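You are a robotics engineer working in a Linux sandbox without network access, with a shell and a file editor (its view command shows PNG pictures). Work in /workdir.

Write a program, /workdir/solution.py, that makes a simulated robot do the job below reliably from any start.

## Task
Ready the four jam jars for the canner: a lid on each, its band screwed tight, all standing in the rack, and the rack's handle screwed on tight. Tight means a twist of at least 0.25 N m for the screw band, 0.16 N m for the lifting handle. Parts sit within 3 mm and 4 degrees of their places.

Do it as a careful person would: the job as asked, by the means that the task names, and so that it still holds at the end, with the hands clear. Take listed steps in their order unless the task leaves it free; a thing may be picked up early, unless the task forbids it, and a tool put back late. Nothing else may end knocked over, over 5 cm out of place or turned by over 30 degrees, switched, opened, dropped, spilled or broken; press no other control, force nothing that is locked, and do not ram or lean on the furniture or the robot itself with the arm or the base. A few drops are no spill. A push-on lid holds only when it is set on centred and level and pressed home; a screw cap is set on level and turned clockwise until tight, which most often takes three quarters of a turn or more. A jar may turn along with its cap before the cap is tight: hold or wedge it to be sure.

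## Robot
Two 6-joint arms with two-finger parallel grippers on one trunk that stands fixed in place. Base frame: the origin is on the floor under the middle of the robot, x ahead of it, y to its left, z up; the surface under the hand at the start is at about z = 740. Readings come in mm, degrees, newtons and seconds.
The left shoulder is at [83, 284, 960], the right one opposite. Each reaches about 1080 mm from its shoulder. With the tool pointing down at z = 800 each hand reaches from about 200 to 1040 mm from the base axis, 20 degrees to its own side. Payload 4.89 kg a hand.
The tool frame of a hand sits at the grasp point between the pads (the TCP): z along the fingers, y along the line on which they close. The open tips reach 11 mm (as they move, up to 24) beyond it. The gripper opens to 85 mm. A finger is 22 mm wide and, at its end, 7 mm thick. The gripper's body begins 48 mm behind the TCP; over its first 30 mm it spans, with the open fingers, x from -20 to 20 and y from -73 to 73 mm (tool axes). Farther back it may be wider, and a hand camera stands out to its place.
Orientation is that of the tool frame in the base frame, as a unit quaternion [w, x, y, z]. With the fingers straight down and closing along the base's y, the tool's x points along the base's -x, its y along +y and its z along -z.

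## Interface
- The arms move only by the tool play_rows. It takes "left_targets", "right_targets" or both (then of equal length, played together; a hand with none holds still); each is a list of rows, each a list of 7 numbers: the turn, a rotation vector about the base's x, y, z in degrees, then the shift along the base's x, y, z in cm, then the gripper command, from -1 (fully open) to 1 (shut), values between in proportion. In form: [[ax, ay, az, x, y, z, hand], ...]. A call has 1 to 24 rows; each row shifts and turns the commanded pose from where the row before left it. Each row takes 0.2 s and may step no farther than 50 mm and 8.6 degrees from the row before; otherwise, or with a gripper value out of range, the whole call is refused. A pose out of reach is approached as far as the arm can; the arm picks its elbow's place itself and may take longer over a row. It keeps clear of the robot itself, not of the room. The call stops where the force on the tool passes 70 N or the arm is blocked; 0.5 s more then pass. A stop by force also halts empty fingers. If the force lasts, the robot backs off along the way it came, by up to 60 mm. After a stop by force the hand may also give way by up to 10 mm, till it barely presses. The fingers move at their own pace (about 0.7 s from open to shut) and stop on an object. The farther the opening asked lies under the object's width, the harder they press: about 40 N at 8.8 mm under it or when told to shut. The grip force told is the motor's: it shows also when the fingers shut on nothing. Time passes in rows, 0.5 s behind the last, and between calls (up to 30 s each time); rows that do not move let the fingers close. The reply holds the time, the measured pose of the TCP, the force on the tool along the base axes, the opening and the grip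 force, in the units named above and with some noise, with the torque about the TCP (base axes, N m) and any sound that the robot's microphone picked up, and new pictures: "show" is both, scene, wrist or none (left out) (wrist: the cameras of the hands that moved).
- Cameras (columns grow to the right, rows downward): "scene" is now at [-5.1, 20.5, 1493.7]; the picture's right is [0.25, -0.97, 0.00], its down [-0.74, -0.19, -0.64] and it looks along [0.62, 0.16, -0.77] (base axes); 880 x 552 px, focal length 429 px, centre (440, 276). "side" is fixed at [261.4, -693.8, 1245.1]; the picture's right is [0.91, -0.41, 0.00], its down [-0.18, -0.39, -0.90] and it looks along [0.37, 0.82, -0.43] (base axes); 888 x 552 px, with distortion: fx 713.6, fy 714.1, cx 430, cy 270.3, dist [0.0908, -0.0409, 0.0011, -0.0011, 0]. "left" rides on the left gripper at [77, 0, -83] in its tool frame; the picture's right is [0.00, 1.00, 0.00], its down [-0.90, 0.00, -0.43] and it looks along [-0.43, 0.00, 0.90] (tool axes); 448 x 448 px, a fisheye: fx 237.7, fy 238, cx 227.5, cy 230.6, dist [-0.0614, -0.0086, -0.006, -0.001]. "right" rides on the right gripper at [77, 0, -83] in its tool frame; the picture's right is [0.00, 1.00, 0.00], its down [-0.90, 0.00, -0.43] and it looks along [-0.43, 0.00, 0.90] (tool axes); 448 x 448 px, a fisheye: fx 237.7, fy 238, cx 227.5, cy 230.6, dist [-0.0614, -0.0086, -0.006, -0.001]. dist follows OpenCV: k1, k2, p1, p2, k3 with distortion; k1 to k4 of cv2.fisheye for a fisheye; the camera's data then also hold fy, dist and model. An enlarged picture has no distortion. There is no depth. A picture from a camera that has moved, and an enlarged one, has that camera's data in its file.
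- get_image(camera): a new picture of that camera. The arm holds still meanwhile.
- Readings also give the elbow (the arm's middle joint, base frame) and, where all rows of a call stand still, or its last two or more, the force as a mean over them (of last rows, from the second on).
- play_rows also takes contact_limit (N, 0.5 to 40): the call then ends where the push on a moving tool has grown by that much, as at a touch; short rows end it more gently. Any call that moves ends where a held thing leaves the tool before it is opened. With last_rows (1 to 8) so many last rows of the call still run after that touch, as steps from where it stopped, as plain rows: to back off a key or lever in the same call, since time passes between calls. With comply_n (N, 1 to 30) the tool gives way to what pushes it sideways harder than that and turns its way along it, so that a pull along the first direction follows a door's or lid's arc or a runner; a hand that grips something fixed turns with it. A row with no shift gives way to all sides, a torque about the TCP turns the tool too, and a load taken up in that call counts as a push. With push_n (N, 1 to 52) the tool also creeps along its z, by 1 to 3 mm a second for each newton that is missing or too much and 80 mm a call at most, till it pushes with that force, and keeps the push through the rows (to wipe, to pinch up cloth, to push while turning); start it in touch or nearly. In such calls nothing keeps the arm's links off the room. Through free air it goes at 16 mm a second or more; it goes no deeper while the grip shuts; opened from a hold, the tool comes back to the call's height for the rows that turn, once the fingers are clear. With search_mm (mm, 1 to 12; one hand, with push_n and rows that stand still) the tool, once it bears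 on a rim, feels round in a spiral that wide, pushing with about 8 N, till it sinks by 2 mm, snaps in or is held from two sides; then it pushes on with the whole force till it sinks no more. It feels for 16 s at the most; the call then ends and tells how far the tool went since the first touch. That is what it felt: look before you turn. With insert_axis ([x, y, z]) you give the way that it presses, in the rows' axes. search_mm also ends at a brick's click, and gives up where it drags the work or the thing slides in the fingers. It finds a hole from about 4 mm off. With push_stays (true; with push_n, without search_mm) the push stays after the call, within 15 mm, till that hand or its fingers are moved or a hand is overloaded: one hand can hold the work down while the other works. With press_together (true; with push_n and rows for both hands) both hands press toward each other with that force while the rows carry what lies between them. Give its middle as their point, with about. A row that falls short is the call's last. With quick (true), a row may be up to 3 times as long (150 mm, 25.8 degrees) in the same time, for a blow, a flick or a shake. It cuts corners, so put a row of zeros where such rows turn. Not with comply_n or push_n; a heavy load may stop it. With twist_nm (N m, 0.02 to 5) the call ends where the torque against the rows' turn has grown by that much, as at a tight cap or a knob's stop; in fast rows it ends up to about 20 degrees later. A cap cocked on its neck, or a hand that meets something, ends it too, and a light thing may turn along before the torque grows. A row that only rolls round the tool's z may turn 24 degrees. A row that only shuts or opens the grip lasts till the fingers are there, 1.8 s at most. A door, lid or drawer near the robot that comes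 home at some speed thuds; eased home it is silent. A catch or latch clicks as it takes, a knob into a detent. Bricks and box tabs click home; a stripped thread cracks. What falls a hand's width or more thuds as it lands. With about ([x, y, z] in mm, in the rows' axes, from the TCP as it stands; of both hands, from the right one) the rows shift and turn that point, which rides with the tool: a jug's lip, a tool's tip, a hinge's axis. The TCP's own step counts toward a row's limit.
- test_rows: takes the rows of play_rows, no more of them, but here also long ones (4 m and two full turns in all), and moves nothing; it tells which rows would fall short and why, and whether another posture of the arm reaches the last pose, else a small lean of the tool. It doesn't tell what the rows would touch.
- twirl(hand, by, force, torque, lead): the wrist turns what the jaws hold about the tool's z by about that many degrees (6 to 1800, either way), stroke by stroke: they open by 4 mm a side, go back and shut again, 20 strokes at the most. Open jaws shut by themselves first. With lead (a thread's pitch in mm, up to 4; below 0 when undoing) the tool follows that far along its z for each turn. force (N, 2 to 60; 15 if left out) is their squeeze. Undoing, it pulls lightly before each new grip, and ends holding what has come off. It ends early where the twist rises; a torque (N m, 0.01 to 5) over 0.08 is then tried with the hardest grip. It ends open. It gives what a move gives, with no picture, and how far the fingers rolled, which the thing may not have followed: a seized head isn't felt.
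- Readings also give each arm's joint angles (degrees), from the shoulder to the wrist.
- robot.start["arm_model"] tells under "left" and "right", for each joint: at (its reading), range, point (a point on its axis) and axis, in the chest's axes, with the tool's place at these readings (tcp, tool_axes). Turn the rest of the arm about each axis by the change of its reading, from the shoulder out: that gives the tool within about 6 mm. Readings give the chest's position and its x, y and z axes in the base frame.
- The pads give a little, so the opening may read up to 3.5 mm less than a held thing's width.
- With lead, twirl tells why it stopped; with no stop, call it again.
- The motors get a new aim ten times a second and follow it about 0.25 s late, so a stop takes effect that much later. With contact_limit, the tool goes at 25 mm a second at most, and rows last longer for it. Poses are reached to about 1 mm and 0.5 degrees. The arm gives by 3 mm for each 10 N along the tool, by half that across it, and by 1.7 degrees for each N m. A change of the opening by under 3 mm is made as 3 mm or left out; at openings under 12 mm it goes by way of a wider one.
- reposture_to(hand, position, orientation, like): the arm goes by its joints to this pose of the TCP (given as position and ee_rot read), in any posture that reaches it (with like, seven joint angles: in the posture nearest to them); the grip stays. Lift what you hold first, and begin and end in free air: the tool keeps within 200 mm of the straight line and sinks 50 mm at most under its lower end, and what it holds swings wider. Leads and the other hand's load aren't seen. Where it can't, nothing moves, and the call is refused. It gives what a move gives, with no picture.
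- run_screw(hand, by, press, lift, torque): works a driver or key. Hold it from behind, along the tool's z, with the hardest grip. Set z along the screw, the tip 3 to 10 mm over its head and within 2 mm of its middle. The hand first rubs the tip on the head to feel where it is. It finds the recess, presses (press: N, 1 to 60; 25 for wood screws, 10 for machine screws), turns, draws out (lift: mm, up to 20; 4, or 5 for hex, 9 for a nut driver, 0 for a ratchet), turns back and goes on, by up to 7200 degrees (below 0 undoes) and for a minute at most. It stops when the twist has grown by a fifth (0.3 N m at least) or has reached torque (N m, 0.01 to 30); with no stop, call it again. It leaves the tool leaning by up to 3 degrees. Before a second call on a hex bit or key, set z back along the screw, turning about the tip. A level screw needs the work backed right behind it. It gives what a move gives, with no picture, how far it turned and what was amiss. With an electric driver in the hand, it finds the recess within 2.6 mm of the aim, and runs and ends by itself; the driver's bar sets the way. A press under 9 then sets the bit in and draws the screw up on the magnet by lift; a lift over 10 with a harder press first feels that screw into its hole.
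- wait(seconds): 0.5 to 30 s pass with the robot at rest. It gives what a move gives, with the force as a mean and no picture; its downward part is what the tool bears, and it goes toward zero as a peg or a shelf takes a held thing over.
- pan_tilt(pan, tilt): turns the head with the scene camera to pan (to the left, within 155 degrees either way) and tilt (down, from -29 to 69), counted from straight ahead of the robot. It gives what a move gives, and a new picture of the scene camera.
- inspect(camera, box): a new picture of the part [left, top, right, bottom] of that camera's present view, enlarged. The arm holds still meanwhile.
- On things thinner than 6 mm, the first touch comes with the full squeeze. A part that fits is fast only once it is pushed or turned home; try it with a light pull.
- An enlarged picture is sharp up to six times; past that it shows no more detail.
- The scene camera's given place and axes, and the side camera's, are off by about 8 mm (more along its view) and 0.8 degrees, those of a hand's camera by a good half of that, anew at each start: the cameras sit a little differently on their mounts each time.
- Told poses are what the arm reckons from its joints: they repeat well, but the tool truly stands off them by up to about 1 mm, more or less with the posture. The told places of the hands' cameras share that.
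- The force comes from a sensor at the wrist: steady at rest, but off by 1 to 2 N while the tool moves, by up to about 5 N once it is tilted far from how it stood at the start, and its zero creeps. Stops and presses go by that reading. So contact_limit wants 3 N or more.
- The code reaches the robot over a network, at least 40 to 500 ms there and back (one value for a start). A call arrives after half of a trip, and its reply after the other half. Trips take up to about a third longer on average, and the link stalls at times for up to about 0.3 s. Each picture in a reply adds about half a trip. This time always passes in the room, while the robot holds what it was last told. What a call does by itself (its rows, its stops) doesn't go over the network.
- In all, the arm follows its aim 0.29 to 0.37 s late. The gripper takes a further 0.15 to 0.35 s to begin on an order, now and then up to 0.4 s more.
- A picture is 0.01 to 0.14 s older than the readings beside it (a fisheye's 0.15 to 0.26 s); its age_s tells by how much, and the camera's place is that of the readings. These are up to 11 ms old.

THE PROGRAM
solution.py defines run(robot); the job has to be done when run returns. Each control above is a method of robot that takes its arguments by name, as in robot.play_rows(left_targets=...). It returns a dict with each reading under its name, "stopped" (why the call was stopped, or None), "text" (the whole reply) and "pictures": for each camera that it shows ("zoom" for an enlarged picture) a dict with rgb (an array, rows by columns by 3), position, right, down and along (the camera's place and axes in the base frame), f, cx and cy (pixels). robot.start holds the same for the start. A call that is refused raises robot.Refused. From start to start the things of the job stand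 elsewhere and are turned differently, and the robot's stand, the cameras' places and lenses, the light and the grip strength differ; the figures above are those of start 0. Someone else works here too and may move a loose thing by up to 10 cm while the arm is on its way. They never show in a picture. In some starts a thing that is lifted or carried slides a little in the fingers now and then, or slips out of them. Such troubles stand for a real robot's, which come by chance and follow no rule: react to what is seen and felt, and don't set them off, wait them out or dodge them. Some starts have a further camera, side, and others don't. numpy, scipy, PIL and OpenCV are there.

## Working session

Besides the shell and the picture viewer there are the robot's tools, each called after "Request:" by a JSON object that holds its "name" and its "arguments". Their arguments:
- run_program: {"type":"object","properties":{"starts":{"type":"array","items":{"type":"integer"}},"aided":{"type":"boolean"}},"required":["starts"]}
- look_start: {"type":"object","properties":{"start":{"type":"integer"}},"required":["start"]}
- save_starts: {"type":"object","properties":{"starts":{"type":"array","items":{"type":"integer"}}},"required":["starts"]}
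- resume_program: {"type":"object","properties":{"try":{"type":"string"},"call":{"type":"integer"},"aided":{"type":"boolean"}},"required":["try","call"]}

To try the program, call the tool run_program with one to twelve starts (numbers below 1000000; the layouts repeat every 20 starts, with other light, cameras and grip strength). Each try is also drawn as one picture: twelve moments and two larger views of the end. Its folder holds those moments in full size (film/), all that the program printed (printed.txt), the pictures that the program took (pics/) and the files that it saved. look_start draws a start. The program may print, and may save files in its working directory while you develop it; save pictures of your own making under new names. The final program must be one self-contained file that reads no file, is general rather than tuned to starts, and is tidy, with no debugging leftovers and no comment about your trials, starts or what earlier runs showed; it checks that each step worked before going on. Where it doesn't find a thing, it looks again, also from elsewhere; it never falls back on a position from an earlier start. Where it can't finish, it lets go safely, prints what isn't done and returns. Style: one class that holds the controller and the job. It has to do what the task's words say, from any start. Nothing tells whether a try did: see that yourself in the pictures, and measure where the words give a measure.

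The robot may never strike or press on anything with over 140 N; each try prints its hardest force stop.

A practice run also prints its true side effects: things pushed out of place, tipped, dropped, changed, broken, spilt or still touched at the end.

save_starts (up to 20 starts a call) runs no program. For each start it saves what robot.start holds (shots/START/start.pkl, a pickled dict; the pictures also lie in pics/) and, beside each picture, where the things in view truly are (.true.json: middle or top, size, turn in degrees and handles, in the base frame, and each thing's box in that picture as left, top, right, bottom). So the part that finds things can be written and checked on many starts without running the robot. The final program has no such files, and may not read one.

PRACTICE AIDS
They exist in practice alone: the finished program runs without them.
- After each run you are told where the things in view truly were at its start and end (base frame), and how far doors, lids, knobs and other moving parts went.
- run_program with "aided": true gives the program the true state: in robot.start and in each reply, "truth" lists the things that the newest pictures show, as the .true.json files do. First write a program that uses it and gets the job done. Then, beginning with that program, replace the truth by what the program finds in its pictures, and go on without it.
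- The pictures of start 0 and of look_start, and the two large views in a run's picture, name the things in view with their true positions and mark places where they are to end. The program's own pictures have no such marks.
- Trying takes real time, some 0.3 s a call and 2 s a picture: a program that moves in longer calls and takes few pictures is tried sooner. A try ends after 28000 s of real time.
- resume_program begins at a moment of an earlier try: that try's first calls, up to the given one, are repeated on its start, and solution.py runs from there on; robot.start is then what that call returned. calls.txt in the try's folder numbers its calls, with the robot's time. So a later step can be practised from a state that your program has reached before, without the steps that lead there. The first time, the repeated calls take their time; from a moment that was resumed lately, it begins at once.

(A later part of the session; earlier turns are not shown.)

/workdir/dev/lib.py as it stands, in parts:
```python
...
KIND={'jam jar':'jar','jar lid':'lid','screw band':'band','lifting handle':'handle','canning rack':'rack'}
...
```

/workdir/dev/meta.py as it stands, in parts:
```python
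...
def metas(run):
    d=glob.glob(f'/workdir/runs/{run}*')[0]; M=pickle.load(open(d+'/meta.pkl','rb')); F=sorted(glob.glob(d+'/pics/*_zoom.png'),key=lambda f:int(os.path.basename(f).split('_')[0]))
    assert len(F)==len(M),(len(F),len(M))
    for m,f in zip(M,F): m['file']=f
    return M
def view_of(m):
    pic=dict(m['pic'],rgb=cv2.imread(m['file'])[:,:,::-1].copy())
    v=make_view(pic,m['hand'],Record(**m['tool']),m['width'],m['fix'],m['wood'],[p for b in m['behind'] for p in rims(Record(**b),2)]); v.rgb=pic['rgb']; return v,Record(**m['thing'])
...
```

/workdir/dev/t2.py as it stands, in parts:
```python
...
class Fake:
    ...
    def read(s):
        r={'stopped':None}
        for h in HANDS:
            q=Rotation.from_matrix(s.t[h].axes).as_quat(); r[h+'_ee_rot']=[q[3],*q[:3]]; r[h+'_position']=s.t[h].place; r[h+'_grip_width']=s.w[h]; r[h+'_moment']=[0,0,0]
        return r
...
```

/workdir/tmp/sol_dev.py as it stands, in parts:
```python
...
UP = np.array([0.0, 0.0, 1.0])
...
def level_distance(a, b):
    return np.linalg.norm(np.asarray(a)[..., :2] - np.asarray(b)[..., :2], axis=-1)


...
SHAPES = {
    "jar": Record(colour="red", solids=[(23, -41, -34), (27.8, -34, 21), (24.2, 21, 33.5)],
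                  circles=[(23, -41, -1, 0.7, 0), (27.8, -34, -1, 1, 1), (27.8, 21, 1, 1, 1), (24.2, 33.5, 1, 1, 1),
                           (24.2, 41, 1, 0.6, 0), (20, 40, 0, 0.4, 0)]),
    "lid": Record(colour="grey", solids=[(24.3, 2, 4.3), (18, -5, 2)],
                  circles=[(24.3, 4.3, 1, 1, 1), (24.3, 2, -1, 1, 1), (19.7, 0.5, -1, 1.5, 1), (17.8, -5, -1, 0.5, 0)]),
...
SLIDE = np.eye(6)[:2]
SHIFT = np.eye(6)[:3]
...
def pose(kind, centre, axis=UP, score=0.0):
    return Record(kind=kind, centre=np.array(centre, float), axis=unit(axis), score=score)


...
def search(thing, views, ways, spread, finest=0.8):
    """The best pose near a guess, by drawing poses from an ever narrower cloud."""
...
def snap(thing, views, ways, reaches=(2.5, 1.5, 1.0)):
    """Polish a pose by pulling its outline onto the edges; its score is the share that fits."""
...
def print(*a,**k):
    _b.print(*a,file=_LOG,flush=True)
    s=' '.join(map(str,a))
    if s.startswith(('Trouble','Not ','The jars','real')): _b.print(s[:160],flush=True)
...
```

```bash
cd /workdir; sed -n 400,780p dev/p6.py; cat dev/hook.py; cat dev/x6.py; cat dev/c37.py
```

```text
    def lower(self, hand, goal, tool, above, past):
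        """Lower the load onto its goal until it touches; how far above the goal that was."""
        load = self.load[hand]
        axes = align(tool.axes @ load.axis, goal.axis) @ tool.axes
        seat = frame(goal.centre - axes @ load.centre, axes)
        self.travel(hand, shifted(seat, above * UP))
        self.settle(hand, shifted(seat, above * UP))
        self.line(hand, shifted(seat, -past * UP), 2.5, contact_limit=7 if load.kind in JARS else 4)
        return self.tool(hand).place[2] - seat.place[2]

    def leave(self, hand, goal):
        """Let go of the load at its goal and see how it has come to rest."""
        grip = self.load[hand].grip
        self.things.append(goal)
        self.back_out(hand, grip)
        self.opening[hand] = 85.0
        self.hover(hand, shifted(self.tool(hand), -65 * self.tool(hand).axes[:, 2]))
        self.look(hand, goal)

    def put_down(self, hand, goals):
        """Put the load on the table at one of the goals."""
        goal, tool = self.aim(hand, goals)
        if goal.kind in ("handle", "lid", "band"):
            self.hover(hand, shifted(tool, 40 * UP))
            self.look_at_load(hand)
        self.lower(hand, goal, tool, 36 if goal.kind in JARS else 25, 12)
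        self.leave(hand, goal)

    def resting_places(self, kind, without=None, tilt=0):
        """Poses for a thing on free spots of the table, away from the station."""
        spots = free_spots(self.room, self.obstacles(without))
        if self.station is not None:
            spots.sort(key=lambda spot: -min(level_distance(spot, self.station), 170))
        axes = heading(np.arange(0, 360, 90)) if tilt == 90 else [UP * np.cos(np.radians(tilt))]
        return [pose(kind, spot + lowest(kind, axis) * UP, axis) for spot in spots[:6 // len(axes)] for axis in axes]

    def turn_over(self, giver, kind):
        """Pass a load that is upside down to the other hand, which puts it down the right way up."""
        taker, held, grip = OTHER[giver], self.load[giver].grip, GRIPS[kind][0]
        shown = pose(kind, [560, 100 * SIDE[giver], 1140], heading(-120 * SIDE[giver]) + 0.55 * UP)
        gives, takes = grasps(shown, held, held.leans, ROLLS), grasps(shown, grip, [0], ROLLS + 90)
        ease = sum(np.minimum(arm.margin, 25) - 0.02 * np.abs(arm.roll)
                   for arm in (posture(giver, gives), posture(taker, takes)))
        self.park(giver)
        gaps = self.gaps(giver, shifted(gives, -(held.back + 70) * shown.axis))
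        index = next((i for i in np.argsort(-ease) if gaps[i] > 15 and self.route(giver, one_of(gives, i))), None)
        if index is None:
            raise RuntimeError(f"there is no room to turn the {kind} over")
        self.travel(giver, one_of(gives, index))
        self.opening[taker] = 85.0
        self.view_point(taker, grip, one_of(takes, index))
        self.take(taker, shown, grip, 0, one_of(takes, index))
        self.back_out(giver, held)
        self.line(giver, shifted(self.tool(giver), -70 * shown.axis), 14)
        self.park(giver)
        self.put_down(taker, self.resting_places(kind))

    def move_away(self, things):
        """Move one of the things to a free spot, upright if that can be done; False if none can be taken."""
        for tilt in (0, 90):
            for thing in things:
                flat = thing.kind in ("lid", "band")
                if flat and tilt_of(thing) > 110:
                    hand = not tilt and self.fetch([thing], [thing])
                    if hand:
                        self.turn_over(hand, thing.kind)
                        return True
                elif not (flat and tilt):
                    goals = self.resting_places(thing.kind, thing, tilt)
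                    hand = goals and self.fetch([thing], goals)
                    if hand:
                        self.put_down(hand, goals)
                        return True
        return False

    def set_aside(self, things):
        """Put one of the things where it is easier to take, or else clear away what stands next to it."""
        if self.move_away(things):
            return
        self.examine(things[0])
        beside = [other for other in self.things if other.kind != "rack" and not self.racked(other)
                  and level_distance(other.centre, things[0].centre) < 125]
        if not self.move_away(sorted(beside, key=lambda other: level_distance(other.centre, things[0].centre))):
            raise RuntimeError(f"the {NAMES[things[0].kind]} cannot be reached")

    def bring(self, things, support, goals):
        """Fetch one of the things and hold it over its goal on the support, which is looked at anew.

        Gives the hand, the goal and the tool's pose there; None if a thing had to be set aside first.
        """
        hand = self.fetch(things, goals(), support)
        if not hand:
            return self.set_aside(things)
        goal, tool = self.aim(hand, goals(), support)
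        lift = 110 if support.kind == "rack" else 45
        self.hover(hand, shifted(tool, lift * UP - 48 * unit(tool.axes[:, 0] * [1, 1, 0])))
        self.look(hand, support)
        if tilt_of(support) > 5:
            raise RuntimeError("the jar does not stand upright")
        self.look_at_load(hand)
        return hand, min(goals(), key=lambda other: level_distance(other.centre, goal.centre)), tool

    # ------------------------------------------------------------ screwing

    def twist(self, hand):
        return self.readings[hand + "_moment"][2]

    def screw(self, hand, part, grip, start, sweep):
        """Turn what the hand grips clockwise, stroke by stroke, until it is tight; it ends let go."""
        thread, turned, snug = THREADS[part.kind], 0.0, False
        length = 360 * thread.depth / thread.pitch
        while turned < length + 900:
            zero, twist, first = self.twist(hand), 0.0, posture(hand, self.tool(hand)).roll
            left = sweep
            while left > 2 and twist < thread.tight:
                about = ((part.centre - self.tool(hand).place) * [1, 1, 0]).tolist()
                if snug:
                    self.play(hand, [[0, 0, -1, 0, 0, 0]] * (2 if twist < 0.3 * thread.tight else 1),
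                              push_n=thread.push, about=about)
                else:
                    # The last part of the thread is taken slowly, so as not to run into its end.
                    easy = length - 40 - (turned + sweep - left)
                    stretch, pace = (min(left, easy), 8) if easy > 8 else (left, 3)
                    count = int(1 + stretch / pace)
                    snug = self.play(hand, [[0, 0, -stretch / count, 0, 0, 0]] * count, push_n=thread.push,
                                     twist_nm=thread.snug, about=about)
                twist = self.twist(hand) - zero
                left = sweep - abs(posture(hand, self.tool(hand)).roll - first)
            self.load[hand] = None
            if twist >= thread.tight:
                return self.back_out(hand, grip)
            turned, snug = turned + sweep - left, snug and twist > 0.5 * thread.snug
            self.grip(hand, grip.width + 12)
            self.roll(hand, sweep - left)
            self.settle(hand, shifted(start, -min(turned / 360 * thread.pitch, thread.depth) * UP))
            self.shut(hand, grip)
        raise RuntimeError(f"the {part.kind} does not get tight")

    def take_to_screw(self, hand, part, support):
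        """Look at a part that sits on its thread, take it where the stroke is widest, and screw it tight."""
        grip = GRIPS[part.kind][0]

        def stroke():
            start, sweep = widest_sweep(hand, pose(part.kind, part.centre), grip, self.room,
                                        self.obstacles(part, support), self.tool(OTHER[hand]))
            if sweep < 40:
                raise RuntimeError(f"there is no room to turn the {part.kind}")
            return start, sweep

        self.opening[hand] = 85.0
        self.view_point(hand, grip, stroke()[0])
        self.look(hand, part)
        start, sweep = stroke()
        self.close_on(hand, grip, start)
        self.screw(hand, part, grip, start, sweep)

    # ------------------------------------------------------------ the steps of the job

    def choose_station(self, others):
        """Find a free spot at which both hands can work on a jar; the last one if it still serves."""
        for spot in ([] if self.station is None else [self.station]) + free_spots(self.room, others):
            if (all(level_distance(spot, other.centre) > 100 for other in others)
                    and plan_hold(pose("jar", spot + 41 * UP), self.room, others)):
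                self.station = spot
                return
        raise RuntimeError("there is no room to work on a jar")

    def to_station(self, jars):
        """Stand one of the jars at the station."""
        self.choose_station(self.obstacles(*jars) if len(jars) == 1 else self.obstacles())
        goal = pose(jars[0].kind, self.station + 41 * UP)
        hand = self.fetch(jars, [goal])
        if hand:
            self.put_down(hand, [goal])
        else:
            self.set_aside(jars)

    def put_on(self, jar, kind, height, becomes):
        """Set a lid or a band on the jar."""
        parts = self.all(kind)
        parts = [part for part in parts if np.linalg.norm(part.centre - jar.centre - height * UP) < 35] or parts
        brought = self.bring(parts, jar, lambda: [pose(kind, jar.centre + height * UP)])
        if not brought:
            return
        hand, goal, tool = brought
        self.lower(hand, goal, tool, 12 if kind == "lid" else 18, 2)
        self.leave(hand, goal)
        offset = goal.centre - jar.centre - height * UP
        if np.hypot(*offset[:2]) < 2.5 and -3.5 < offset[2] < 2.2 and tilt_of(goal) < 3.5:
            self.things = [thing for thing in self.things if thing is not goal]
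            self.recount([jar.kind, kind], [becomes])
            jar.kind = becomes

    def tighten(self, jar):
        """One hand holds the jar from the side while the other screws its band down."""
        stood = jar.centre.copy()
        hold = plan_hold(pose("jar", stood), self.room, self.obstacles(jar))
        if not hold:
            return self.to_station([jar])
        holder, worker = hold.hand, OTHER[hold.hand]
        self.park(worker)
        self.opening[holder] = 85.0
        self.view_point(holder, HOLD, hold.tool)
        self.look(holder, jar)
        if np.linalg.norm(jar.centre - stood) > 6:
            return
        self.close_on(holder, HOLD, shifted(hold.tool, jar.centre - stood))
        band = pose("band", jar.centre + BAND_REST * UP)
        self.take_to_screw(worker, band, jar)
        self.opening[worker] = 85.0
        self.hover(worker, shifted(self.tool(worker), 65 * UP))
        band.centre[2] = jar.centre[2] + BAND_SEAT
        self.look(worker, band)
        self.back_out(holder, HOLD)
        if band.centre[2] > jar.centre[2] + BAND_SEAT + 3 or tilt_of(band) > 4:
            raise RuntimeError("the band is stuck before its seat")
        self.recount(["banded"], ["closed"])
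        jar.kind = "closed"
        jar.centre[:2] = band.centre[:2]

    def racked(self, jar):
        return tilt_of(jar) < 12 and any(
            np.linalg.norm(ring_places(rack) - jar.centre, axis=1).min() < 12 for rack in self.all("rack"))

    def to_rack(self, jars, rack):
        def goals():
            racked = [jar for jar in self.all("closed") if self.racked(jar)]
            return [pose("closed", place) for place in ring_places(rack)
                    if all(level_distance(jar.centre, place) > 30 for jar in racked)]

        brought = self.bring(jars, rack, goals)
        if brought:
            hand, goal, tool = brought
            if self.lower(hand, goal, tool, 36, 6) > 10:
                raise RuntimeError("the jar does not go into its ring")
            self.leave(hand, goal)

    def on_stud(self, handle):
        return tilt_of(handle) < 12 and any(
            level_distance(handle.centre, rack.centre) < 15 for rack in self.all("rack"))

    def find_stud(self, hand, handle, start):
        """Lower the handle onto the stud; where it lands on top, lift it and try a little aside."""
        above, star = 20, np.arange(0, 360, 60)
        for asides in ([0 * UP], 1.5 * heading(star), 2.6 * heading(star + 30), 3 * heading(star)):
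            for aside in asides:
                if self.lower(hand, pose("handle", handle.centre + aside), start, above, 3) < 4:
                    return
                self.line(hand, shifted(self.tool(hand), 4 * UP), 4)
                above = 13
            self.look_at_load(hand)
        raise RuntimeError("the handle does not go onto the stud")

    def fit_handle(self, handle, rack):
        """Set the handle on the rack's stud and screw it tight."""
        grip = GRIPS["handle"][0]
        if tilt_of(handle) > 12:
            return self.set_aside([handle])
        if self.on_stud(handle):
            hand = min(HANDS, key=lambda hand: level_distance(rack.centre, shoulder(hand)))
            self.park(OTHER[hand])
            self.take_to_screw(hand, handle, rack)
        else:
            brought = self.bring([handle], rack, lambda: [pose("handle", rack.centre + HANDLE_REST * UP)])
            if not brought:
                return
            hand, handle, _ = brought
            start, sweep = widest_sweep(hand, handle, grip, self.room, self.obstacles(), self.tool(OTHER[hand]))
            if sweep < 40:
                raise RuntimeError("there is no room to turn the handle")
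            self.find_stud(hand, handle, start)
            self.things.append(handle)
            self.screw(hand, handle, grip, start, sweep)
        self.opening[hand] = 85.0
        self.hover(hand, shifted(self.tool(hand), 65 * UP))
        handle.centre[2] = rack.centre[2] + HANDLE_SEAT
        self.look(hand, handle)
        if not self.on_stud(handle) or abs(handle.centre[2] - rack.centre[2] - HANDLE_SEAT) > 5:
            raise RuntimeError("the handle is not on its seat")
        self.handle_tight = True

    def step(self):
        """Do the next thing that the job needs; False when nothing is left that can be done."""
        rack, handles, self.aims = next(iter(self.all("rack")), None), self.all("handle"), []
        on_rack = [thing for thing in self.all("jar", "handle", "band", "lid") if rack
                   and min(distance_to(rack, points).min() for points in rims(thing)) < 6
                   and not (thing.kind == "handle" and self.on_stud(thing))]
        loose = [jar for jar in self.all("closed") if not self.racked(jar)]
        ready = [jar for jar in self.all("jar") if self.station is not None
                 and level_distance(jar.centre, self.station) < 25 and tilt_of(jar) < 10]
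        if self.station is None:
            self.choose_station(self.obstacles())
        elif on_rack:
            self.set_aside(on_rack)
        elif loose and rack:
            self.to_rack(loose, rack)
        elif self.all("banded"):
            self.tighten(self.all("banded")[0])
        elif self.all("lidded") and self.all("band"):
            self.put_on(self.all("lidded")[0], "band", BAND_REST, "banded")
        elif ready and self.all("lid"):
            self.put_on(ready[0], "lid", LID_SEAT, "lidded")
        elif self.all("jar") and self.all("lid"):
            self.to_station(self.all("jar"))
        elif handles and rack and self.wanted["closed"] == 4 and not self.handle_tight:
            self.fit_handle(handles[0], rack)
        else:
            return False
        return True

    def let_go(self, hand):
        """Put down or release whatever the hand has, and draw it back."""
        load, tool = self.load[hand], self.tool(hand)
        if load and load.stuck:
            bottom = min(points[:, 2].min() for points in rims(self.carried(hand)))
            self.line(hand, shifted(tool, (TABLE - bottom) * UP), 5, contact_limit=5)
            self.back_out(hand, load.grip)
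        elif load:
            load.stuck = True
            self.line(hand, shifted(tool, 30 * UP), 9)
            tilt = 90 * round(angle_between(load.stood, UP) / 90)
            self.put_down(hand, self.resting_places(load.kind) + self.resting_places(load.kind, tilt=tilt) * bool(tilt))
        elif tool.place[2] < TABLE + 170:
            self.grip(hand, max(self.opening[hand], self.width(hand) + 12))
            self.line(hand, shifted(tool, -60 * tool.axes[:, 2]), 10, contact_limit=15)

    def clear_hands(self):
        for action in (self.let_go, self.park):
            for hand in sorted(HANDS, key=lambda hand: self.tool(hand).axes[2, 2]):
                action(hand)

    def undone(self):
        notes = [fault for kind, fault in FAULTS.items() for _ in range(self.wanted[kind])]
        racked = [jar for jar in self.all("closed") if self.racked(jar)]
        if len(racked) < 4:
            notes.append(f"only {len(racked)} of the jars stand closed in the rack")
        if not self.handle_tight:
            notes.append("the handle is not screwed on")
        return notes

    def go_on(self):
        """Take step after step, as long as they bring the job forward."""
        idle, before = 0, self.undone()
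        while self.step():
            idle, before = (idle + 1) * (self.undone() == before), self.undone()
            if idle > 7:
                raise RuntimeError("the work does not get on")

    def work(self):
        """Do the job; after a trouble, free the hands, look the table over and go on."""
        searches = 0
        for attempt in range(16):
            try:
                if attempt:
                    self.clear_hands()
                self.take_stock()
                self.go_on()
            except Exception as trouble:
                print("Trouble:", trouble)
                self.room.failed += self.aims
                continue
            searches += 1
            if not self.undone() or searches == 3:
                break
            print("Not found:", ", ".join(NAMES[kind] for kind in self.missing()))
        for _ in range(3):
            try:
                self.clear_hands()
                break
            except Exception as trouble:
                print("Trouble:", trouble)
        print("Not done: " + "; ".join(self.undone()) if self.undone() else "The jars are ready for the canner.")


def run(robot):
    Canner(robot).work()


# ---- dev hook
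import time as _time, pickle as _pickle, traceback as _tb
np.set_printoptions(precision=1, suppress=True, linewidth=220)
_K={'jam jar':JARS,'jar lid':('lid',),'screw band':('band',),'lifting handle':('handle',),'canning rack':('rack',)}
class _Limit(BaseException): pass
_META=[]; _N=[0]; _CALLS=[]; _LIMIT=2400
def _d(t): return '%s%s t%.0f s%.2f'%(t.kind,t.centre,angle_between(t.axis,UP) if t.kind!='rack' else 0,t.score)
def _err(c,t):
    T=[x for x in c.readings.get('truth',[]) if t.kind in _K.get(x['name'],())]
    if not T: return ''
    x=min(T,key=lambda x:np.linalg.norm(np.array(x['centre'])-t.centre))
    return ' ERR%s/t%s'%(t.centre-x['centre']+16*UP*(t.kind=='rack'),x.get('tilt'))
def _p(c,*a): print('%4.0f #%d'%(c.readings['clock'],_N[0]),*a,flush=True)
def _wrap(name,after=None,before=None):
    f=getattr(Canner,name)
    def g(c,*a,**k):
        if before: before(c,*a,**k)
        r=f(c,*a,**k)
        if after: after(c,r,*a,**k)
        return r
    setattr(Canner,name,g)
def _call(c,r,control,**k):
    _N[0]+=1
    _CALLS.append((control,{a:(np.float32(b) if 'targets' in a else b) for a,b in k.items()},{a:b for a,b in r.items() if a not in ('pictures','text','truth')}))
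    if c.readings['clock']>_LIMIT: raise _Limit()
    if r.get('stopped') and 'asked' not in r['stopped']: _p(c,'   STOP',r['stopped'][:230])
    for l in r['text'].split('\n'):
        if 'sound' in l or 'heard' in l or 'thud' in l: _p(c,'   SOUND',l[:160])
_wrap('call',_call)
_loc=locate; _S=[]
def locate(t,v):
    r=_loc(t,v); _S.append(r); return r
def _look(c,r,h,t): _p(c,'  look',h[0],_d(_S[-1]),'d',t.centre-c._b,'n%d'%len(_S),_err(c,t))
def _blook(c,h,t): c._b=t.centre.copy(); _S.clear()
_wrap('look',_look,_blook)
def _zoom(c,v,h,t,behind=(),grow=14):
    _META.append(dict(n=_N[0],hand=h,thing=vars(t).copy(),tool=vars(c.tool(h)),width=c.width(h),fix=c.fix[h],wood=c.wood[h],behind=[vars(b).copy() for b in behind],pic={k:x for k,x in c.readings['pictures']['zoom'].items() if k!='rgb'},truth=c.readings.get('truth')))
_wrap('zoom',_zoom)
_L=[]
_wrap('fit_load',lambda c,r,*a:_L.append(r))
def _bl(c,h): _L.clear(); c._e=c.carried(h); c._s=c.load[h].seen
def _terr(c,h,t):
    T=[x for x in c.readings.get('truth',[]) if t.kind in _K.get(x['name'],())]
    if not T: return ''
    x=min(T,key=lambda x:np.linalg.norm(np.array(x['centre'])-t.centre))
    return ' TRUE%s/t%s'%((x['centre']-t.centre)@c.tool(h).axes,x.get('tilt'))
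def _al(c,r,h):
    f=c.load[h].seen if c.load[h].seen is not c._s else _L[0]
    _p(c,'  load',h[0],f.kind,'slide',f.centre-c._s.centre,'%.1fdeg s%.2f/%.2f'%(angle_between(f.axis,c._s.axis),c._s.score,f.score),'USED' if c.load[h].seen is f else '',['%.2f'%x.score for x in _L],_terr(c,h,c._e))
_wrap('look_at_load',_al,_bl)
_wrap('take',lambda c,r,h,*a:_p(c,'  ref',c.load[h].seen.centre-c.load[h].centre,'%.1fdeg s%.2f'%(angle_between(c.load[h].seen.axis,c.load[h].axis),c.load[h].seen.score),_terr(c,h,c.carried(h))))
_wrap('lower',lambda c,r,h,g,*a:_p(c,'  lower',h[0],g.kind,'%.1f'%r,'F',c.readings[h+'_wrist_force'],'touch' if c.readings['stopped'] else 'NO TOUCH'))
_wrap('close_on',lambda c,r,h,g,t:_p(c,'  grip',h[0],'w',c.width(h),'tilt %.0f'%angle_between(t.axes[:,2],-UP),'off',(c.tool(h).place-t.place)@t.axes,'F',c.readings[h+'_wrist_force']))
_wrap('calibrate',lambda c,r,h,v:_p(c,'calib',h,c.fix[h].round(2).tolist()))
_wrap('take_stock',lambda c,r:_p(c,'stock','missing',c.missing(),'\n     '+'\n     '.join(_d(t) for t in c.things)))
for _n in ('to_station','put_on','tighten','to_rack','fit_handle','set_aside','turn_over','examine'):
    _wrap(_n,None,lambda c,*a,_n=_n:_p(c,_n.upper(),a[1] if _n=='put_on' else ''))
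def _play(c,r,h,m,**k):
    if 'push_n' in k: _p(c,'    turn %.0f'%sum(x[2] for x in m),'roll %.0f'%posture(h,c.tool(h)).roll,'M',c.twist(h),'p',c.tool(h).place,'F',c.readings[h+'_wrist_force'],'stop' if r else '')
_wrap('play',_play)
_step=Canner.step
def _st(c):
    try: return _step(c)
    except Exception as e:
        _p(c,'RAISED',type(e).__name__,[(x.name,x.lineno) for x in _tb.extract_tb(e.__traceback__) if x.name not in('g','_st')],[_d(s) for s in _S]); raise
Canner.step=_st
import builtins as _b
_LOG=open('log.txt','w')
def print(*a,**k):
    _b.print(*a,file=_LOG,flush=True)
    s=' '.join(map(str,a))
    if s.startswith(('Trouble','Not ','The jars','real')): _b.print(s[:160],flush=True)
def run(robot):
    c=Canner(robot); t0=_time.time()
    try: c.work()
    except _Limit: print('Not done: dev limit')
    finally:
        import resource
        _pickle.dump(_META,open('meta.pkl','wb')); _pickle.dump(dict(calls=_CALLS,room=c.room),open('calls.pkl','wb'))
        print('real %.0f s, cpu %.0f, clock %.0f, MB %.0f'%(_time.time()-t0,_time.process_time(),c.readings['clock'],resource.getrusage(0).ru_maxrss/1e3))

# ---- practice only: drop things on purpose
_LIMIT=4200
_P=dict(lid=.55,band=.3,jar=.2,closed=.25,handle=.6)
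_R=[None]; _LEFT=[7]; _LAST=[None]
_fetch=Canner.fetch
def _f(c,things,goals,support=None):
    if _R[0] is None: _R[0]=np.random.default_rng(int(abs(c.fix['left'].sum())*1e6))
    h=_fetch(c,things,goals,support); R=_R[0]
    if h and _LEFT[0] and R.random()<_P.get(c.load[h].kind,0)*(.4 if _LAST[0]==c.load[h].kind else 1):
        _LEFT[0]-=1; _LAST[0]=c.load[h].kind
        if R.random()<.45: _drop(c,h,np.zeros((0,6)),np.array([[0,0,0,0,0,3]]*3))
        c.load[h].doomed=R.random()
    elif h: _LAST[0]=None
    return h
Canner.fetch=_f
def _drop(c,h,before,after):
    load=c.load[h]
    rows=[[*map(float,m[:3]),*(float(x)/10 for x in m[3:]),1-2*w/85] for M,w in ((before[-20:],c.opening[h]),(after,load.grip.width+14)) for m in M]
    if len(before)>20: c.play(h,before[:-20])
    c.call('play_rows',**{h+'_targets':rows}); c.opening[h]=load.grip.width+14; c.load[h]=None; c.call('wait',seconds=1.5)
    _p(c,'DROPPED',load.kind,'at',c.tool(h).place)
    raise RuntimeError('test drop of the '+load.kind)
_follow=Canner.follow
def _fo(c,h,path,rest=0,**k):
    if c.load[h] and hasattr(c.load[h],'doomed') and len(path.place)>6 and not k:
        m=np.hstack([Rotation.from_matrix(path.axes[1:]@path.axes[:-1].transpose(0,2,1)).as_rotvec(degrees=True),np.diff(path.place,axis=0)])
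        n=int(c.load[h].doomed*(len(m)-3)); _drop(c,h,m[:n],m[n:n+3])
    return _follow(c,h,path,rest,**k)
Canner.follow=_fo
import sys; sys.path.insert(0,'/workdir/dev')
from meta import *
M=metas(sys.argv[1]); ims=[]
for grp in sys.argv[2:]:
    ms=[m for m in M if m['n'] in map(int,grp.split(','))]; V=[view_of(m)[0] for m in ms]; th=view_of(ms[0])[1]
    T=min((t for t in ms[0]['truth'] if KIND.get(t['name'])==th.kind),key=lambda t:level_distance(th.centre,t['centre']))
    f=locate(th,V); print([m['n'] for m in ms],th.centre,T['centre'],T['tilt'],'->',f.centre,tilt_of(f),f.score,[locate(th,[v]).centre for v in V])
    g=pose(th.kind,T['centre'],np.sign(th.axis[2])*UP)
    for z in range(-6,9,2):
        s=search(pose(g.kind,g.centre+z*UP,g.axis),V,SLIDE,4,.5); print('   ',z,s.centre,'%.2f'%s.score)
    ims+=[shown(v,f) for v in V]
save(ims,4)
```

```bash
cd /workdir; cat dev/meta.py; python3 dev/c37.py 028_start263 541,543 738,740; grep -n "look . lid" runs/028_*/log.txt | grep -E "t1[4-8][0-9]" | head -40
```

```text
exec(open('/workdir/dev/lib.py').read())
import json
def metas(run):
    d=glob.glob(f'/workdir/runs/{run}*')[0]; M=pickle.load(open(d+'/meta.pkl','rb')); F=sorted(glob.glob(d+'/pics/*_zoom.png'),key=lambda f:int(os.path.basename(f).split('_')[0]))
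    assert len(F)==len(M),(len(F),len(M))
    for m,f in zip(M,F): m['file']=f
    return M
def view_of(m):
    pic=dict(m['pic'],rgb=cv2.imread(m['file'])[:,:,::-1].copy())
    v=make_view(pic,m['hand'],Record(**m['tool']),m['width'],m['fix'],m['wood'],[p for b in m['behind'] for p in rims(Record(**b),2)]); v.rgb=pic['rgb']; return v,Record(**m['thing'])
def shown(v,th,col=(0,255,0)):
    im=v.rgb[:,:,::-1].copy(); im[v.free<.5]=im[v.free<.5]//2+np.uint8([60,0,0]); im=draw(v,th,col=col,im=im)
    return np.pad(im,((0,448-im.shape[0]),(0,448-im.shape[1]),(0,0)))
if __name__=='__main__':
    M=metas(sys.argv[1]); ims=[]
    for m in M:
        if m['n'] in map(int,sys.argv[2:]):
            v,th=view_of(m); f=locate(th,[v]); print(m['n'],th.kind,th.centre,f.centre-th.centre,'%.1f'%angle_between(f.axis,th.axis),'%.2f'%f.score,m['wood'])
            ims+= [shown(v,f)]
    save(ims,min(4,len(ims)))
[541, 543] [557.21 -19.63 752.58] [557.0, -20.0, 754.0] 180 -> [557.31 -20.28 757.58] 179.9998854065279 0.9541859071078154 [array([557.05, -20.  , 758.13]), array([557.44, -19.99, 758.07])]
    -6 [558.29 -24.2  748.  ] 0.81
    -4 [558.02 -22.86 750.  ] 0.81
    -2 [557.8  -21.72 752.  ] 0.82
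    0 [557.81 -22.03 754.  ] 0.88
    2 [557.51 -21.13 756.  ] 0.97
    4 [557.25 -20.19 758.  ] 0.99
    6 [557.04 -19.22 760.  ] 0.92
    8 [556.83 -18.21 762.  ] 0.82
[738, 740] [556.54 -19.44 753.39] [557.0, -20.0, 754.0] 180 -> [557.54 -18.9  753.3 ] 179.9998854065279 0.9512942982052754 [array([556.1 , -20.41, 757.44]), array([557.89, -17.69, 753.3 ])]
    -6 [559.76 -16.03 748.  ] 0.81
    -4 [558.83 -17.23 750.  ] 0.84
    -2 [558.07 -18.23 752.  ] 0.86
    0 [558.2  -18.11 754.  ] 0.91
    2 [557.53 -19.02 756.  ] 0.99
    4 [556.76 -19.93 758.  ] 0.97
    6 [556.07 -20.88 760.  ] 0.88
    8 [555.41 -21.91 762.  ] 0.78
runs/028_start260/log.txt:134: 719 #347   look r lid[ 532.  -135.3  772.3] t180 s0.97 d [-0.1  0.5  0.7] n4  ERR[ 0.  -0.3 -0. ]/t0
runs/028_start263/log.txt:158: 803 #383   look r lid[691.5 -50.1 768.9] t145 s0.72 d [-0.5 -0.7  0.5] n4  ERR[-0.4 -0.8  1.4]/t35
runs/028_start263/log.txt:222:1116 #543   look l lid[559.6 -30.4 737.6] t9 s0.78 d [ 0.1 -0.7  5. ] n4  ERR[ 0.3 -0.3  3.6]/t180
runs/028_start263/log.txt:238:1196 #582   look l lid[552.2 -28.  737.6] t12 s0.81 d [ 0.4 -0.5  5. ] n4  ERR[-0.2 -0.2  3.8]/t180
runs/028_start263/log.txt:254:1278 #622   look l lid[557.9 -29.7 737.8] t11 s0.79 d [-0.2 -0.3  3.9] n4  ERR[-0.3 -0.3  3.8]/t180
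runs/028_start263/log.txt:270:1361 #662   look l lid[552.1 -27.6 737.6] t12 s0.81 d [ 0.3 -0.3  4.3] n4  ERR[-0.1 -0.3  3.9]/t180
runs/028_start263/log.txt:286:1442 #701   look l lid[557.  -29.2 737.7] t11 s0.79 d [ 0.1 -0.6  4.3] n4  ERR[-0.3  0.2  3.7]/t180
runs/028_start263/log.txt:302:1517 #740   look r lid[564.3  -9.7 736.1] t8 s0.79 d [ 1.   0.5 -0.1] n4  ERR[ 0.5  1.1 -0.7]/t180
runs/028_start263/log.txt:400:1971 #988   look r lid[ 774.5 -102.4  730.1] t12 s0.75 d [-0.6 -0.3  3.6] n4  ERR[ 0.2 -0.4  3.4]/t180
runs/028_start263/log.txt:401:1977 #992   look r lid[ 771.1 -100.3  734.1] t12 s0.83 d [ 1.5  0.6 -4.1] n4  ERR[ 1.7  0.2 -0.7]/t180
runs/028_start263/log.txt:420:2055 #1033   look r lid[ 569.2 -247.6  734.6] t10 s0.81 d [0.1 1.1 0.7] n5  ERR[-0.1  0.3 -0.7]/t180
runs/028_start265/log.txt:25: 179 #83   look r lid[ 632.1 -175.2  772.4] t180 s0.95 d [-0.2 -0.2 -0.6] n4  ERR[ 0.1 -0.2 -0. ]/t0
runs/028_start269/log.txt:47: 251 #125   look r lid[ 482.2 -165.6  771.7] t180 s0.81 d [-0.2 -2.2  2.2] n4  ERR[ 0.1 -0.6 -0. ]/t0
runs/028_start269/log.txt:128: 595 #320   look r lid[ 572.1 -158.1  771.9] t180 s0.79 d [-0.7  0.2  1.4] n4  ERR[-0.1 -0.2 -0. ]/t0
runs/028_start269/log.txt:148: 676 #363   look r lid[ 562.5 -139.9  768.5] t148 s0.80 d [-1.  -0.1 -0.5] n4  ERR[ 0.4 -0.8 -0.2]/t34
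runs/028_start269/log.txt:223:1057 #583   look r lid[474.7 -75.8 771.8] t180 s0.79 d [-2.8 -3.6  3.4] n4  ERR[ 0.6 -0.  -0. ]/t0
runs/028_start269/log.txt:241:1142 #625   look r lid[564.3 -67.7 771.7] t180 s0.76 d [-3.1 -0.6  2.2] n4  ERR[ 0.6  0.2 -0. ]/t0
runs/028_start269/log.txt:288:1372 #752   look r lid[429.3 -38.9 759.6] t180 s0.75 d [-3.1 -5.5  3.1] n5  ERR[ 1.1 -1.1 -0. ]/t0
runs/028_start270/log.txt:279:1329 #716   look l lid[352.1  -2.4 722. ] t12 s0.73 d [ 2.3 -1.4  5.3] n5  ERR[-0.3  0.9  3.8]/t180
runs/028_start270/log.txt:280:1339 #721   look r lid[350.8   9.9 725.4] t11 s0.87 d [ 1.1  0.1 -4.5] n4  ERR[ 0.8  1.  -0.7]/t180
runs/028_start277/log.txt:31: 192 #99   look r lid[ 469.4 -237.4  771.8] t180 s0.88 d [ 0.5 -0.2  1. ] n4  ERR[ 0.3 -0.5 -0. ]/t0
runs/028_start277/log.txt:75: 405 #223   look r lid[ 467.6 -147.3  772.1] t180 s0.90 d [ 0.2 -0.3  1.9] n4  ERR[ 0.6 -0.3 -0. ]/t0
runs/028_start277/log.txt:173: 819 #455   look r lid[ 557.9 -146.1  772.4] t180 s0.93 d [-0.1 -0.5  0.8] n4  ERR[ 0.9 -0.  -0. ]/t0
runs/028_start277/log.txt:191: 894 #498   look r lid[ 538.9 -136.5  766.5] t150 s0.93 d [ 0.3 -0.6  0.6] n4  ERR[ 0.8  0.1 -1.9]/t33
```

View /workdir/tmp/a.png

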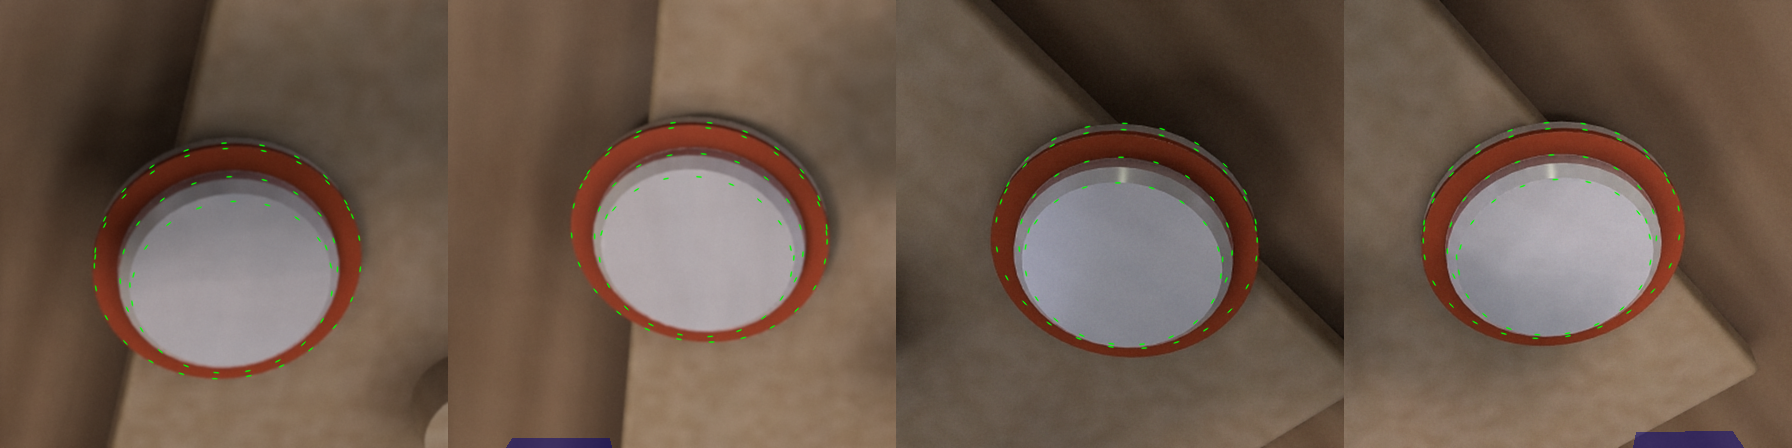

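```bash
cd /workdir; cp -r dev tmp/dev_bak6; cat dev/lib.py; cat > dev/c38.py <<'E'
import sys; sys.path.insert(0,'/workdir/dev')
from meta import *
cases=[]
for run in ('028_start263','028_start270'):
    M=metas(run)
    for m in M:
        th=Record(**m['thing'])
        if th.kind=='lid' and th.axis[2]<-.9 and th.centre[2]<800 and m['width']>60:
            T=min((t for t in m['truth'] if KIND.get(t['name'])=='lid'),key=lambda t:level_distance(th.centre,t['centre']))
            if T['tilt']>170: cases.append((run,m['n'],view_of(m)[0],th,T))
print(len(cases))
old=SHAPES['lid']
C={'old':old,
 'a':Record(colour='grey',solids=[(24.3,.3,4.3),(18,-5,.3)],circles=[(24.3,4.3,1,1,0),(24.3,.3,-1,1.5,0),(19.7,.3,-1,1.5,1),(17.8,-5,-1,.5,0)]),
 'b':Record(colour='grey',solids=[(24,0,4.3),(18,-5,0)],circles=[(24.3,4.3,1,1,0),(24,0,-1,1.5,0),(19.7,0,-1,1.5,1),(17.8,-5,-1,.5,0)]),
 'c':Record(colour='red_or_grey',solids=[(24.3,.3,4.3),(18,-5,.3)],circles=[(24.3,4.3,1,1,1),(24.3,.3,-1,1,1),(19.7,.3,-1,1.5,0),(17.8,-5,-1,.7,0)]),
 'd':Record(colour='red',solids=[(24.3,.3,4.3),(18,-5,.3)],circles=[(24.3,4.3,1,.5,0),(24.3,.3,-1,1,1),(19.7,.3,-1,1.5,-1),(17.8,-5,-1,.7,0)]),
}
for name,shape in C.items():
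    SHAPES['lid']=shape; out=[]
    for run,n,v,th,T in cases:
        s=search(pose('lid',T['centre'],-UP),[v],SHIFT,4,.5); f=snap(s,[v],SHIFT,(1.5,1,.7))
        out.append([*(s.centre-T['centre']),s.score,*(f.centre-T['centre']),f.score])
    out=np.array(out); print(name,out.mean(0).round(2),out.std(0).round(2))
E
python3 dev/c38.py
```

```text
import sys,os,time; sys.path.insert(0,'/workdir/dev')
from ds import *
for f in ('p0','p1','p2','p3','p4','p5'):
    if os.path.exists(f'/workdir/dev/{f}.py'): exec(compile(open(f'/workdir/dev/{f}.py').read(),f+'.py','exec'))
np.set_printoptions(precision=2,suppress=True,linewidth=200)
def tool_of(r,h):
    q=r[h+'_ee_rot']; return Record(place=np.array(r[h+'_position']),axes=Rotation.from_quat([q[1],q[2],q[3],q[0]]).as_matrix())
def mk(r,h,cam=None,fix=None,wood=None):
    v=make_view(r['pictures'][cam or h],h,tool_of(r,h),r[h+'_grip_width'],np.zeros(6) if fix is None else fix[h],wood); v.rgb=r['pictures'][cam or h]['rgb']; return v
def survey_views(log,fix=None): return [mk(r,h,fix=fix) for t,r in log if t=='survey' for h in HANDS]
def save(ims,n,name='a'):
    ims=list(ims)
    while len(ims)%n: ims.append(0*ims[0])
    cv2.imwrite(f'/workdir/tmp/{name}.png',np.vstack([np.hstack(ims[i:i+n]) for i in range(0,len(ims),n)]))
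KIND={'jam jar':'jar','jar lid':'lid','screw band':'band','lifting handle':'handle','canning rack':'rack'}
def draw(v,th,k=1,col=(0,255,0),im=None):
    if im is None: im=cv2.resize(v.rgb[:,:,::-1],None,fx=k,fy=k,interpolation=cv2.INTER_CUBIC)
    L=outline(th.kind,th.centre[None],th.axis[None],v); px,o,l=L.pixels,L.outward,L.length
    for u,n,w in zip(px[0],o[0],l[0]):
        if w>0:
            u=(u+.5)*k-.5; t=n[::-1]*[1,-1]*2.5
            cv2.line(im,tuple(((u-t)*16).astype(int)),tuple(((u+t)*16).astype(int)),col,1,cv2.LINE_AA,4)
    return im
FIX=pickle.load(open('/workdir/tmp/fix.pkl','rb'))
22
old [ 0.46 -0.23  1.37  1.03 -0.12 -0.28  3.6   0.69] [0.65 1.12 2.21 0.09 0.57 0.79 2.14 0.07]
a [ 0.22  0.12  1.72  1.05 -0.24  0.04  2.74  0.72] [0.39 0.45 0.86 0.06 0.4  0.74 0.43 0.06]
b [ 0.22  0.25  2.34  1.02 -0.47  0.33  4.26  0.7 ] [0.4  0.55 1.08 0.06 0.77 1.3  0.58 0.07]
c [-0.16  0.36  2.93  1.29 -0.08  0.03  2.63  0.66] [0.47 0.77 0.9  0.04 0.45 0.65 0.58 0.09]
d [-0.26  0.41  3.38  1.38 -0.25  0.1   3.06  0.7 ] [0.58 0.92 0.89 0.06 0.49 0.82 0.47 0.08]
```

```bash
cd /workdir; cat > dev/c39.py <<'E'
exec(open('/workdir/dev/c38.py').read().split("old=SHAPES")[0])
def run(shape):
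    SHAPES['lid']=shape; out=[]
    for run,n,v,th,T in cases:
        s=search(pose('lid',T['centre'],-UP),[v],SLIDE,2,.5); f=snap(s,[v],SLIDE,(1.,.7)); out.append([s.score,f.score])
    return np.mean(out,0)
P=dict(r0=24.3,z0=4.3,r1=24.3,z1=.3,r2=19.7,z2=.3,r3=17.8,z3=-5)
def sh(P,colour='red'):
    p=Record(**P); return Record(colour=colour,solids=[(min(p.r0,p.r1),p.z1,p.z0),(min(p.r3,18.5),p.z3,p.z1)],circles=[(p.r0,p.z0,1,.5,0),(p.r1,p.z1,-1,1,1),(p.r2,p.z2,-1,1.5,-1),(p.r3,p.z3,-1,.7,0)])
best=run(sh(P)).sum()
for it in range(2):
  for k in ('r1','r2','r3','z1','z2','z3','r0','z0'):
    for d in (.3,-.3):
        while True:
            Q=dict(P); Q[k]=round(Q[k]+d*(1.5 if k[0]=='z' else 1),2); s=run(sh(Q))
            if s.sum()>best+.002: P,best=Q,s.sum(); print(P,s,flush=True)
            else: break
SHAPES['lid']=sh(P); out=[]
for run,n,v,th,T in cases:
    s=search(pose('lid',T['centre'],-UP),[v],SHIFT,4,.5); f=snap(s,[v],SHIFT,(1.5,1,.7))
    out.append([*(s.centre-T['centre']),s.score,*(f.centre-T['centre']),f.score])
out=np.array(out); print(out.mean(0).round(2),out.std(0).round(2))
E
time python3 dev/c39.py
```

```text
22
{'r0': 24.3, 'z0': 4.3, 'r1': 24.6, 'z1': 0.3, 'r2': 19.7, 'z2': 0.3, 'r3': 17.8, 'z3': -5} [1.34 0.59]
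{'r0': 24.3, 'z0': 4.3, 'r1': 24.9, 'z1': 0.3, 'r2': 19.7, 'z2': 0.3, 'r3': 17.8, 'z3': -5} [1.37 0.58]
{'r0': 24.3, 'z0': 4.3, 'r1': 24.9, 'z1': 0.3, 'r2': 20.0, 'z2': 0.3, 'r3': 17.8, 'z3': -5} [1.39 0.63]
{'r0': 24.3, 'z0': 4.3, 'r1': 24.9, 'z1': 0.3, 'r2': 20.0, 'z2': 0.3, 'r3': 18.1, 'z3': -5} [1.41 0.67]
{'r0': 24.3, 'z0': 4.3, 'r1': 24.9, 'z1': 0.75, 'r2': 20.0, 'z2': 0.3, 'r3': 18.1, 'z3': -5} [1.44 0.67]
{'r0': 24.3, 'z0': 4.3, 'r1': 24.9, 'z1': 1.2, 'r2': 20.0, 'z2': 0.3, 'r3': 18.1, 'z3': -5} [1.47 0.65]
{'r0': 24.3, 'z0': 4.3, 'r1': 24.9, 'z1': 1.65, 'r2': 20.0, 'z2': 0.3, 'r3': 18.1, 'z3': -5} [1.48 0.66]
{'r0': 24.3, 'z0': 4.3, 'r1': 24.9, 'z1': 2.1, 'r2': 20.0, 'z2': 0.3, 'r3': 18.1, 'z3': -5} [1.49 0.66]
{'r0': 24.3, 'z0': 4.3, 'r1': 24.9, 'z1': 2.1, 'r2': 20.0, 'z2': -0.15, 'r3': 18.1, 'z3': -5} [1.52 0.7 ]
{'r0': 24.3, 'z0': 4.3, 'r1': 24.9, 'z1': 2.1, 'r2': 20.0, 'z2': -0.6, 'r3': 18.1, 'z3': -5} [1.55 0.73]
{'r0': 24.3, 'z0': 4.3, 'r1': 24.9, 'z1': 2.1, 'r2': 20.0, 'z2': -1.05, 'r3': 18.1, 'z3': -5} [1.58 0.76]
{'r0': 24.3, 'z0': 4.3, 'r1': 24.9, 'z1': 2.1, 'r2': 20.0, 'z2': -1.5, 'r3': 18.1, 'z3': -5} [1.61 0.77]
{'r0': 24.3, 'z0': 4.3, 'r1': 24.9, 'z1': 2.1, 'r2': 20.0, 'z2': -1.95, 'r3': 18.1, 'z3': -5} [1.64 0.76]
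{'r0': 24.3, 'z0': 4.3, 'r1': 24.9, 'z1': 2.1, 'r2': 20.0, 'z2': -1.95, 'r3': 18.1, 'z3': -4.55} [1.67 0.77]
{'r0': 24.3, 'z0': 4.3, 'r1': 24.9, 'z1': 2.1, 'r2': 20.0, 'z2': -1.95, 'r3': 18.1, 'z3': -4.1} [1.67 0.77]
{'r0': 24.3, 'z0': 3.85, 'r1': 24.9, 'z1': 2.1, 'r2': 20.0, 'z2': -1.95, 'r3': 18.1, 'z3': -4.1} [1.67 0.78]
{'r0': 24.3, 'z0': 3.85, 'r1': 24.9, 'z1': 2.1, 'r2': 20.0, 'z2': -1.95, 'r3': 18.4, 'z3': -4.1} [1.68 0.78]
{'r0': 24.3, 'z0': 3.85, 'r1': 24.9, 'z1': 1.65, 'r2': 20.0, 'z2': -1.95, 'r3': 18.4, 'z3': -4.1} [1.71 0.82]
{'r0': 24.3, 'z0': 3.85, 'r1': 24.9, 'z1': 1.2, 'r2': 20.0, 'z2': -1.95, 'r3': 18.4, 'z3': -4.1} [1.72 0.82]
[ 0.29 -0.13  0.24  1.73  0.4  -0.34 -0.25  0.84] [0.62 0.66 0.76 0.05 0.84 0.96 0.6  0.02]
real	0m37.219s
user	0m35.734s
sys	0m0.320s
```

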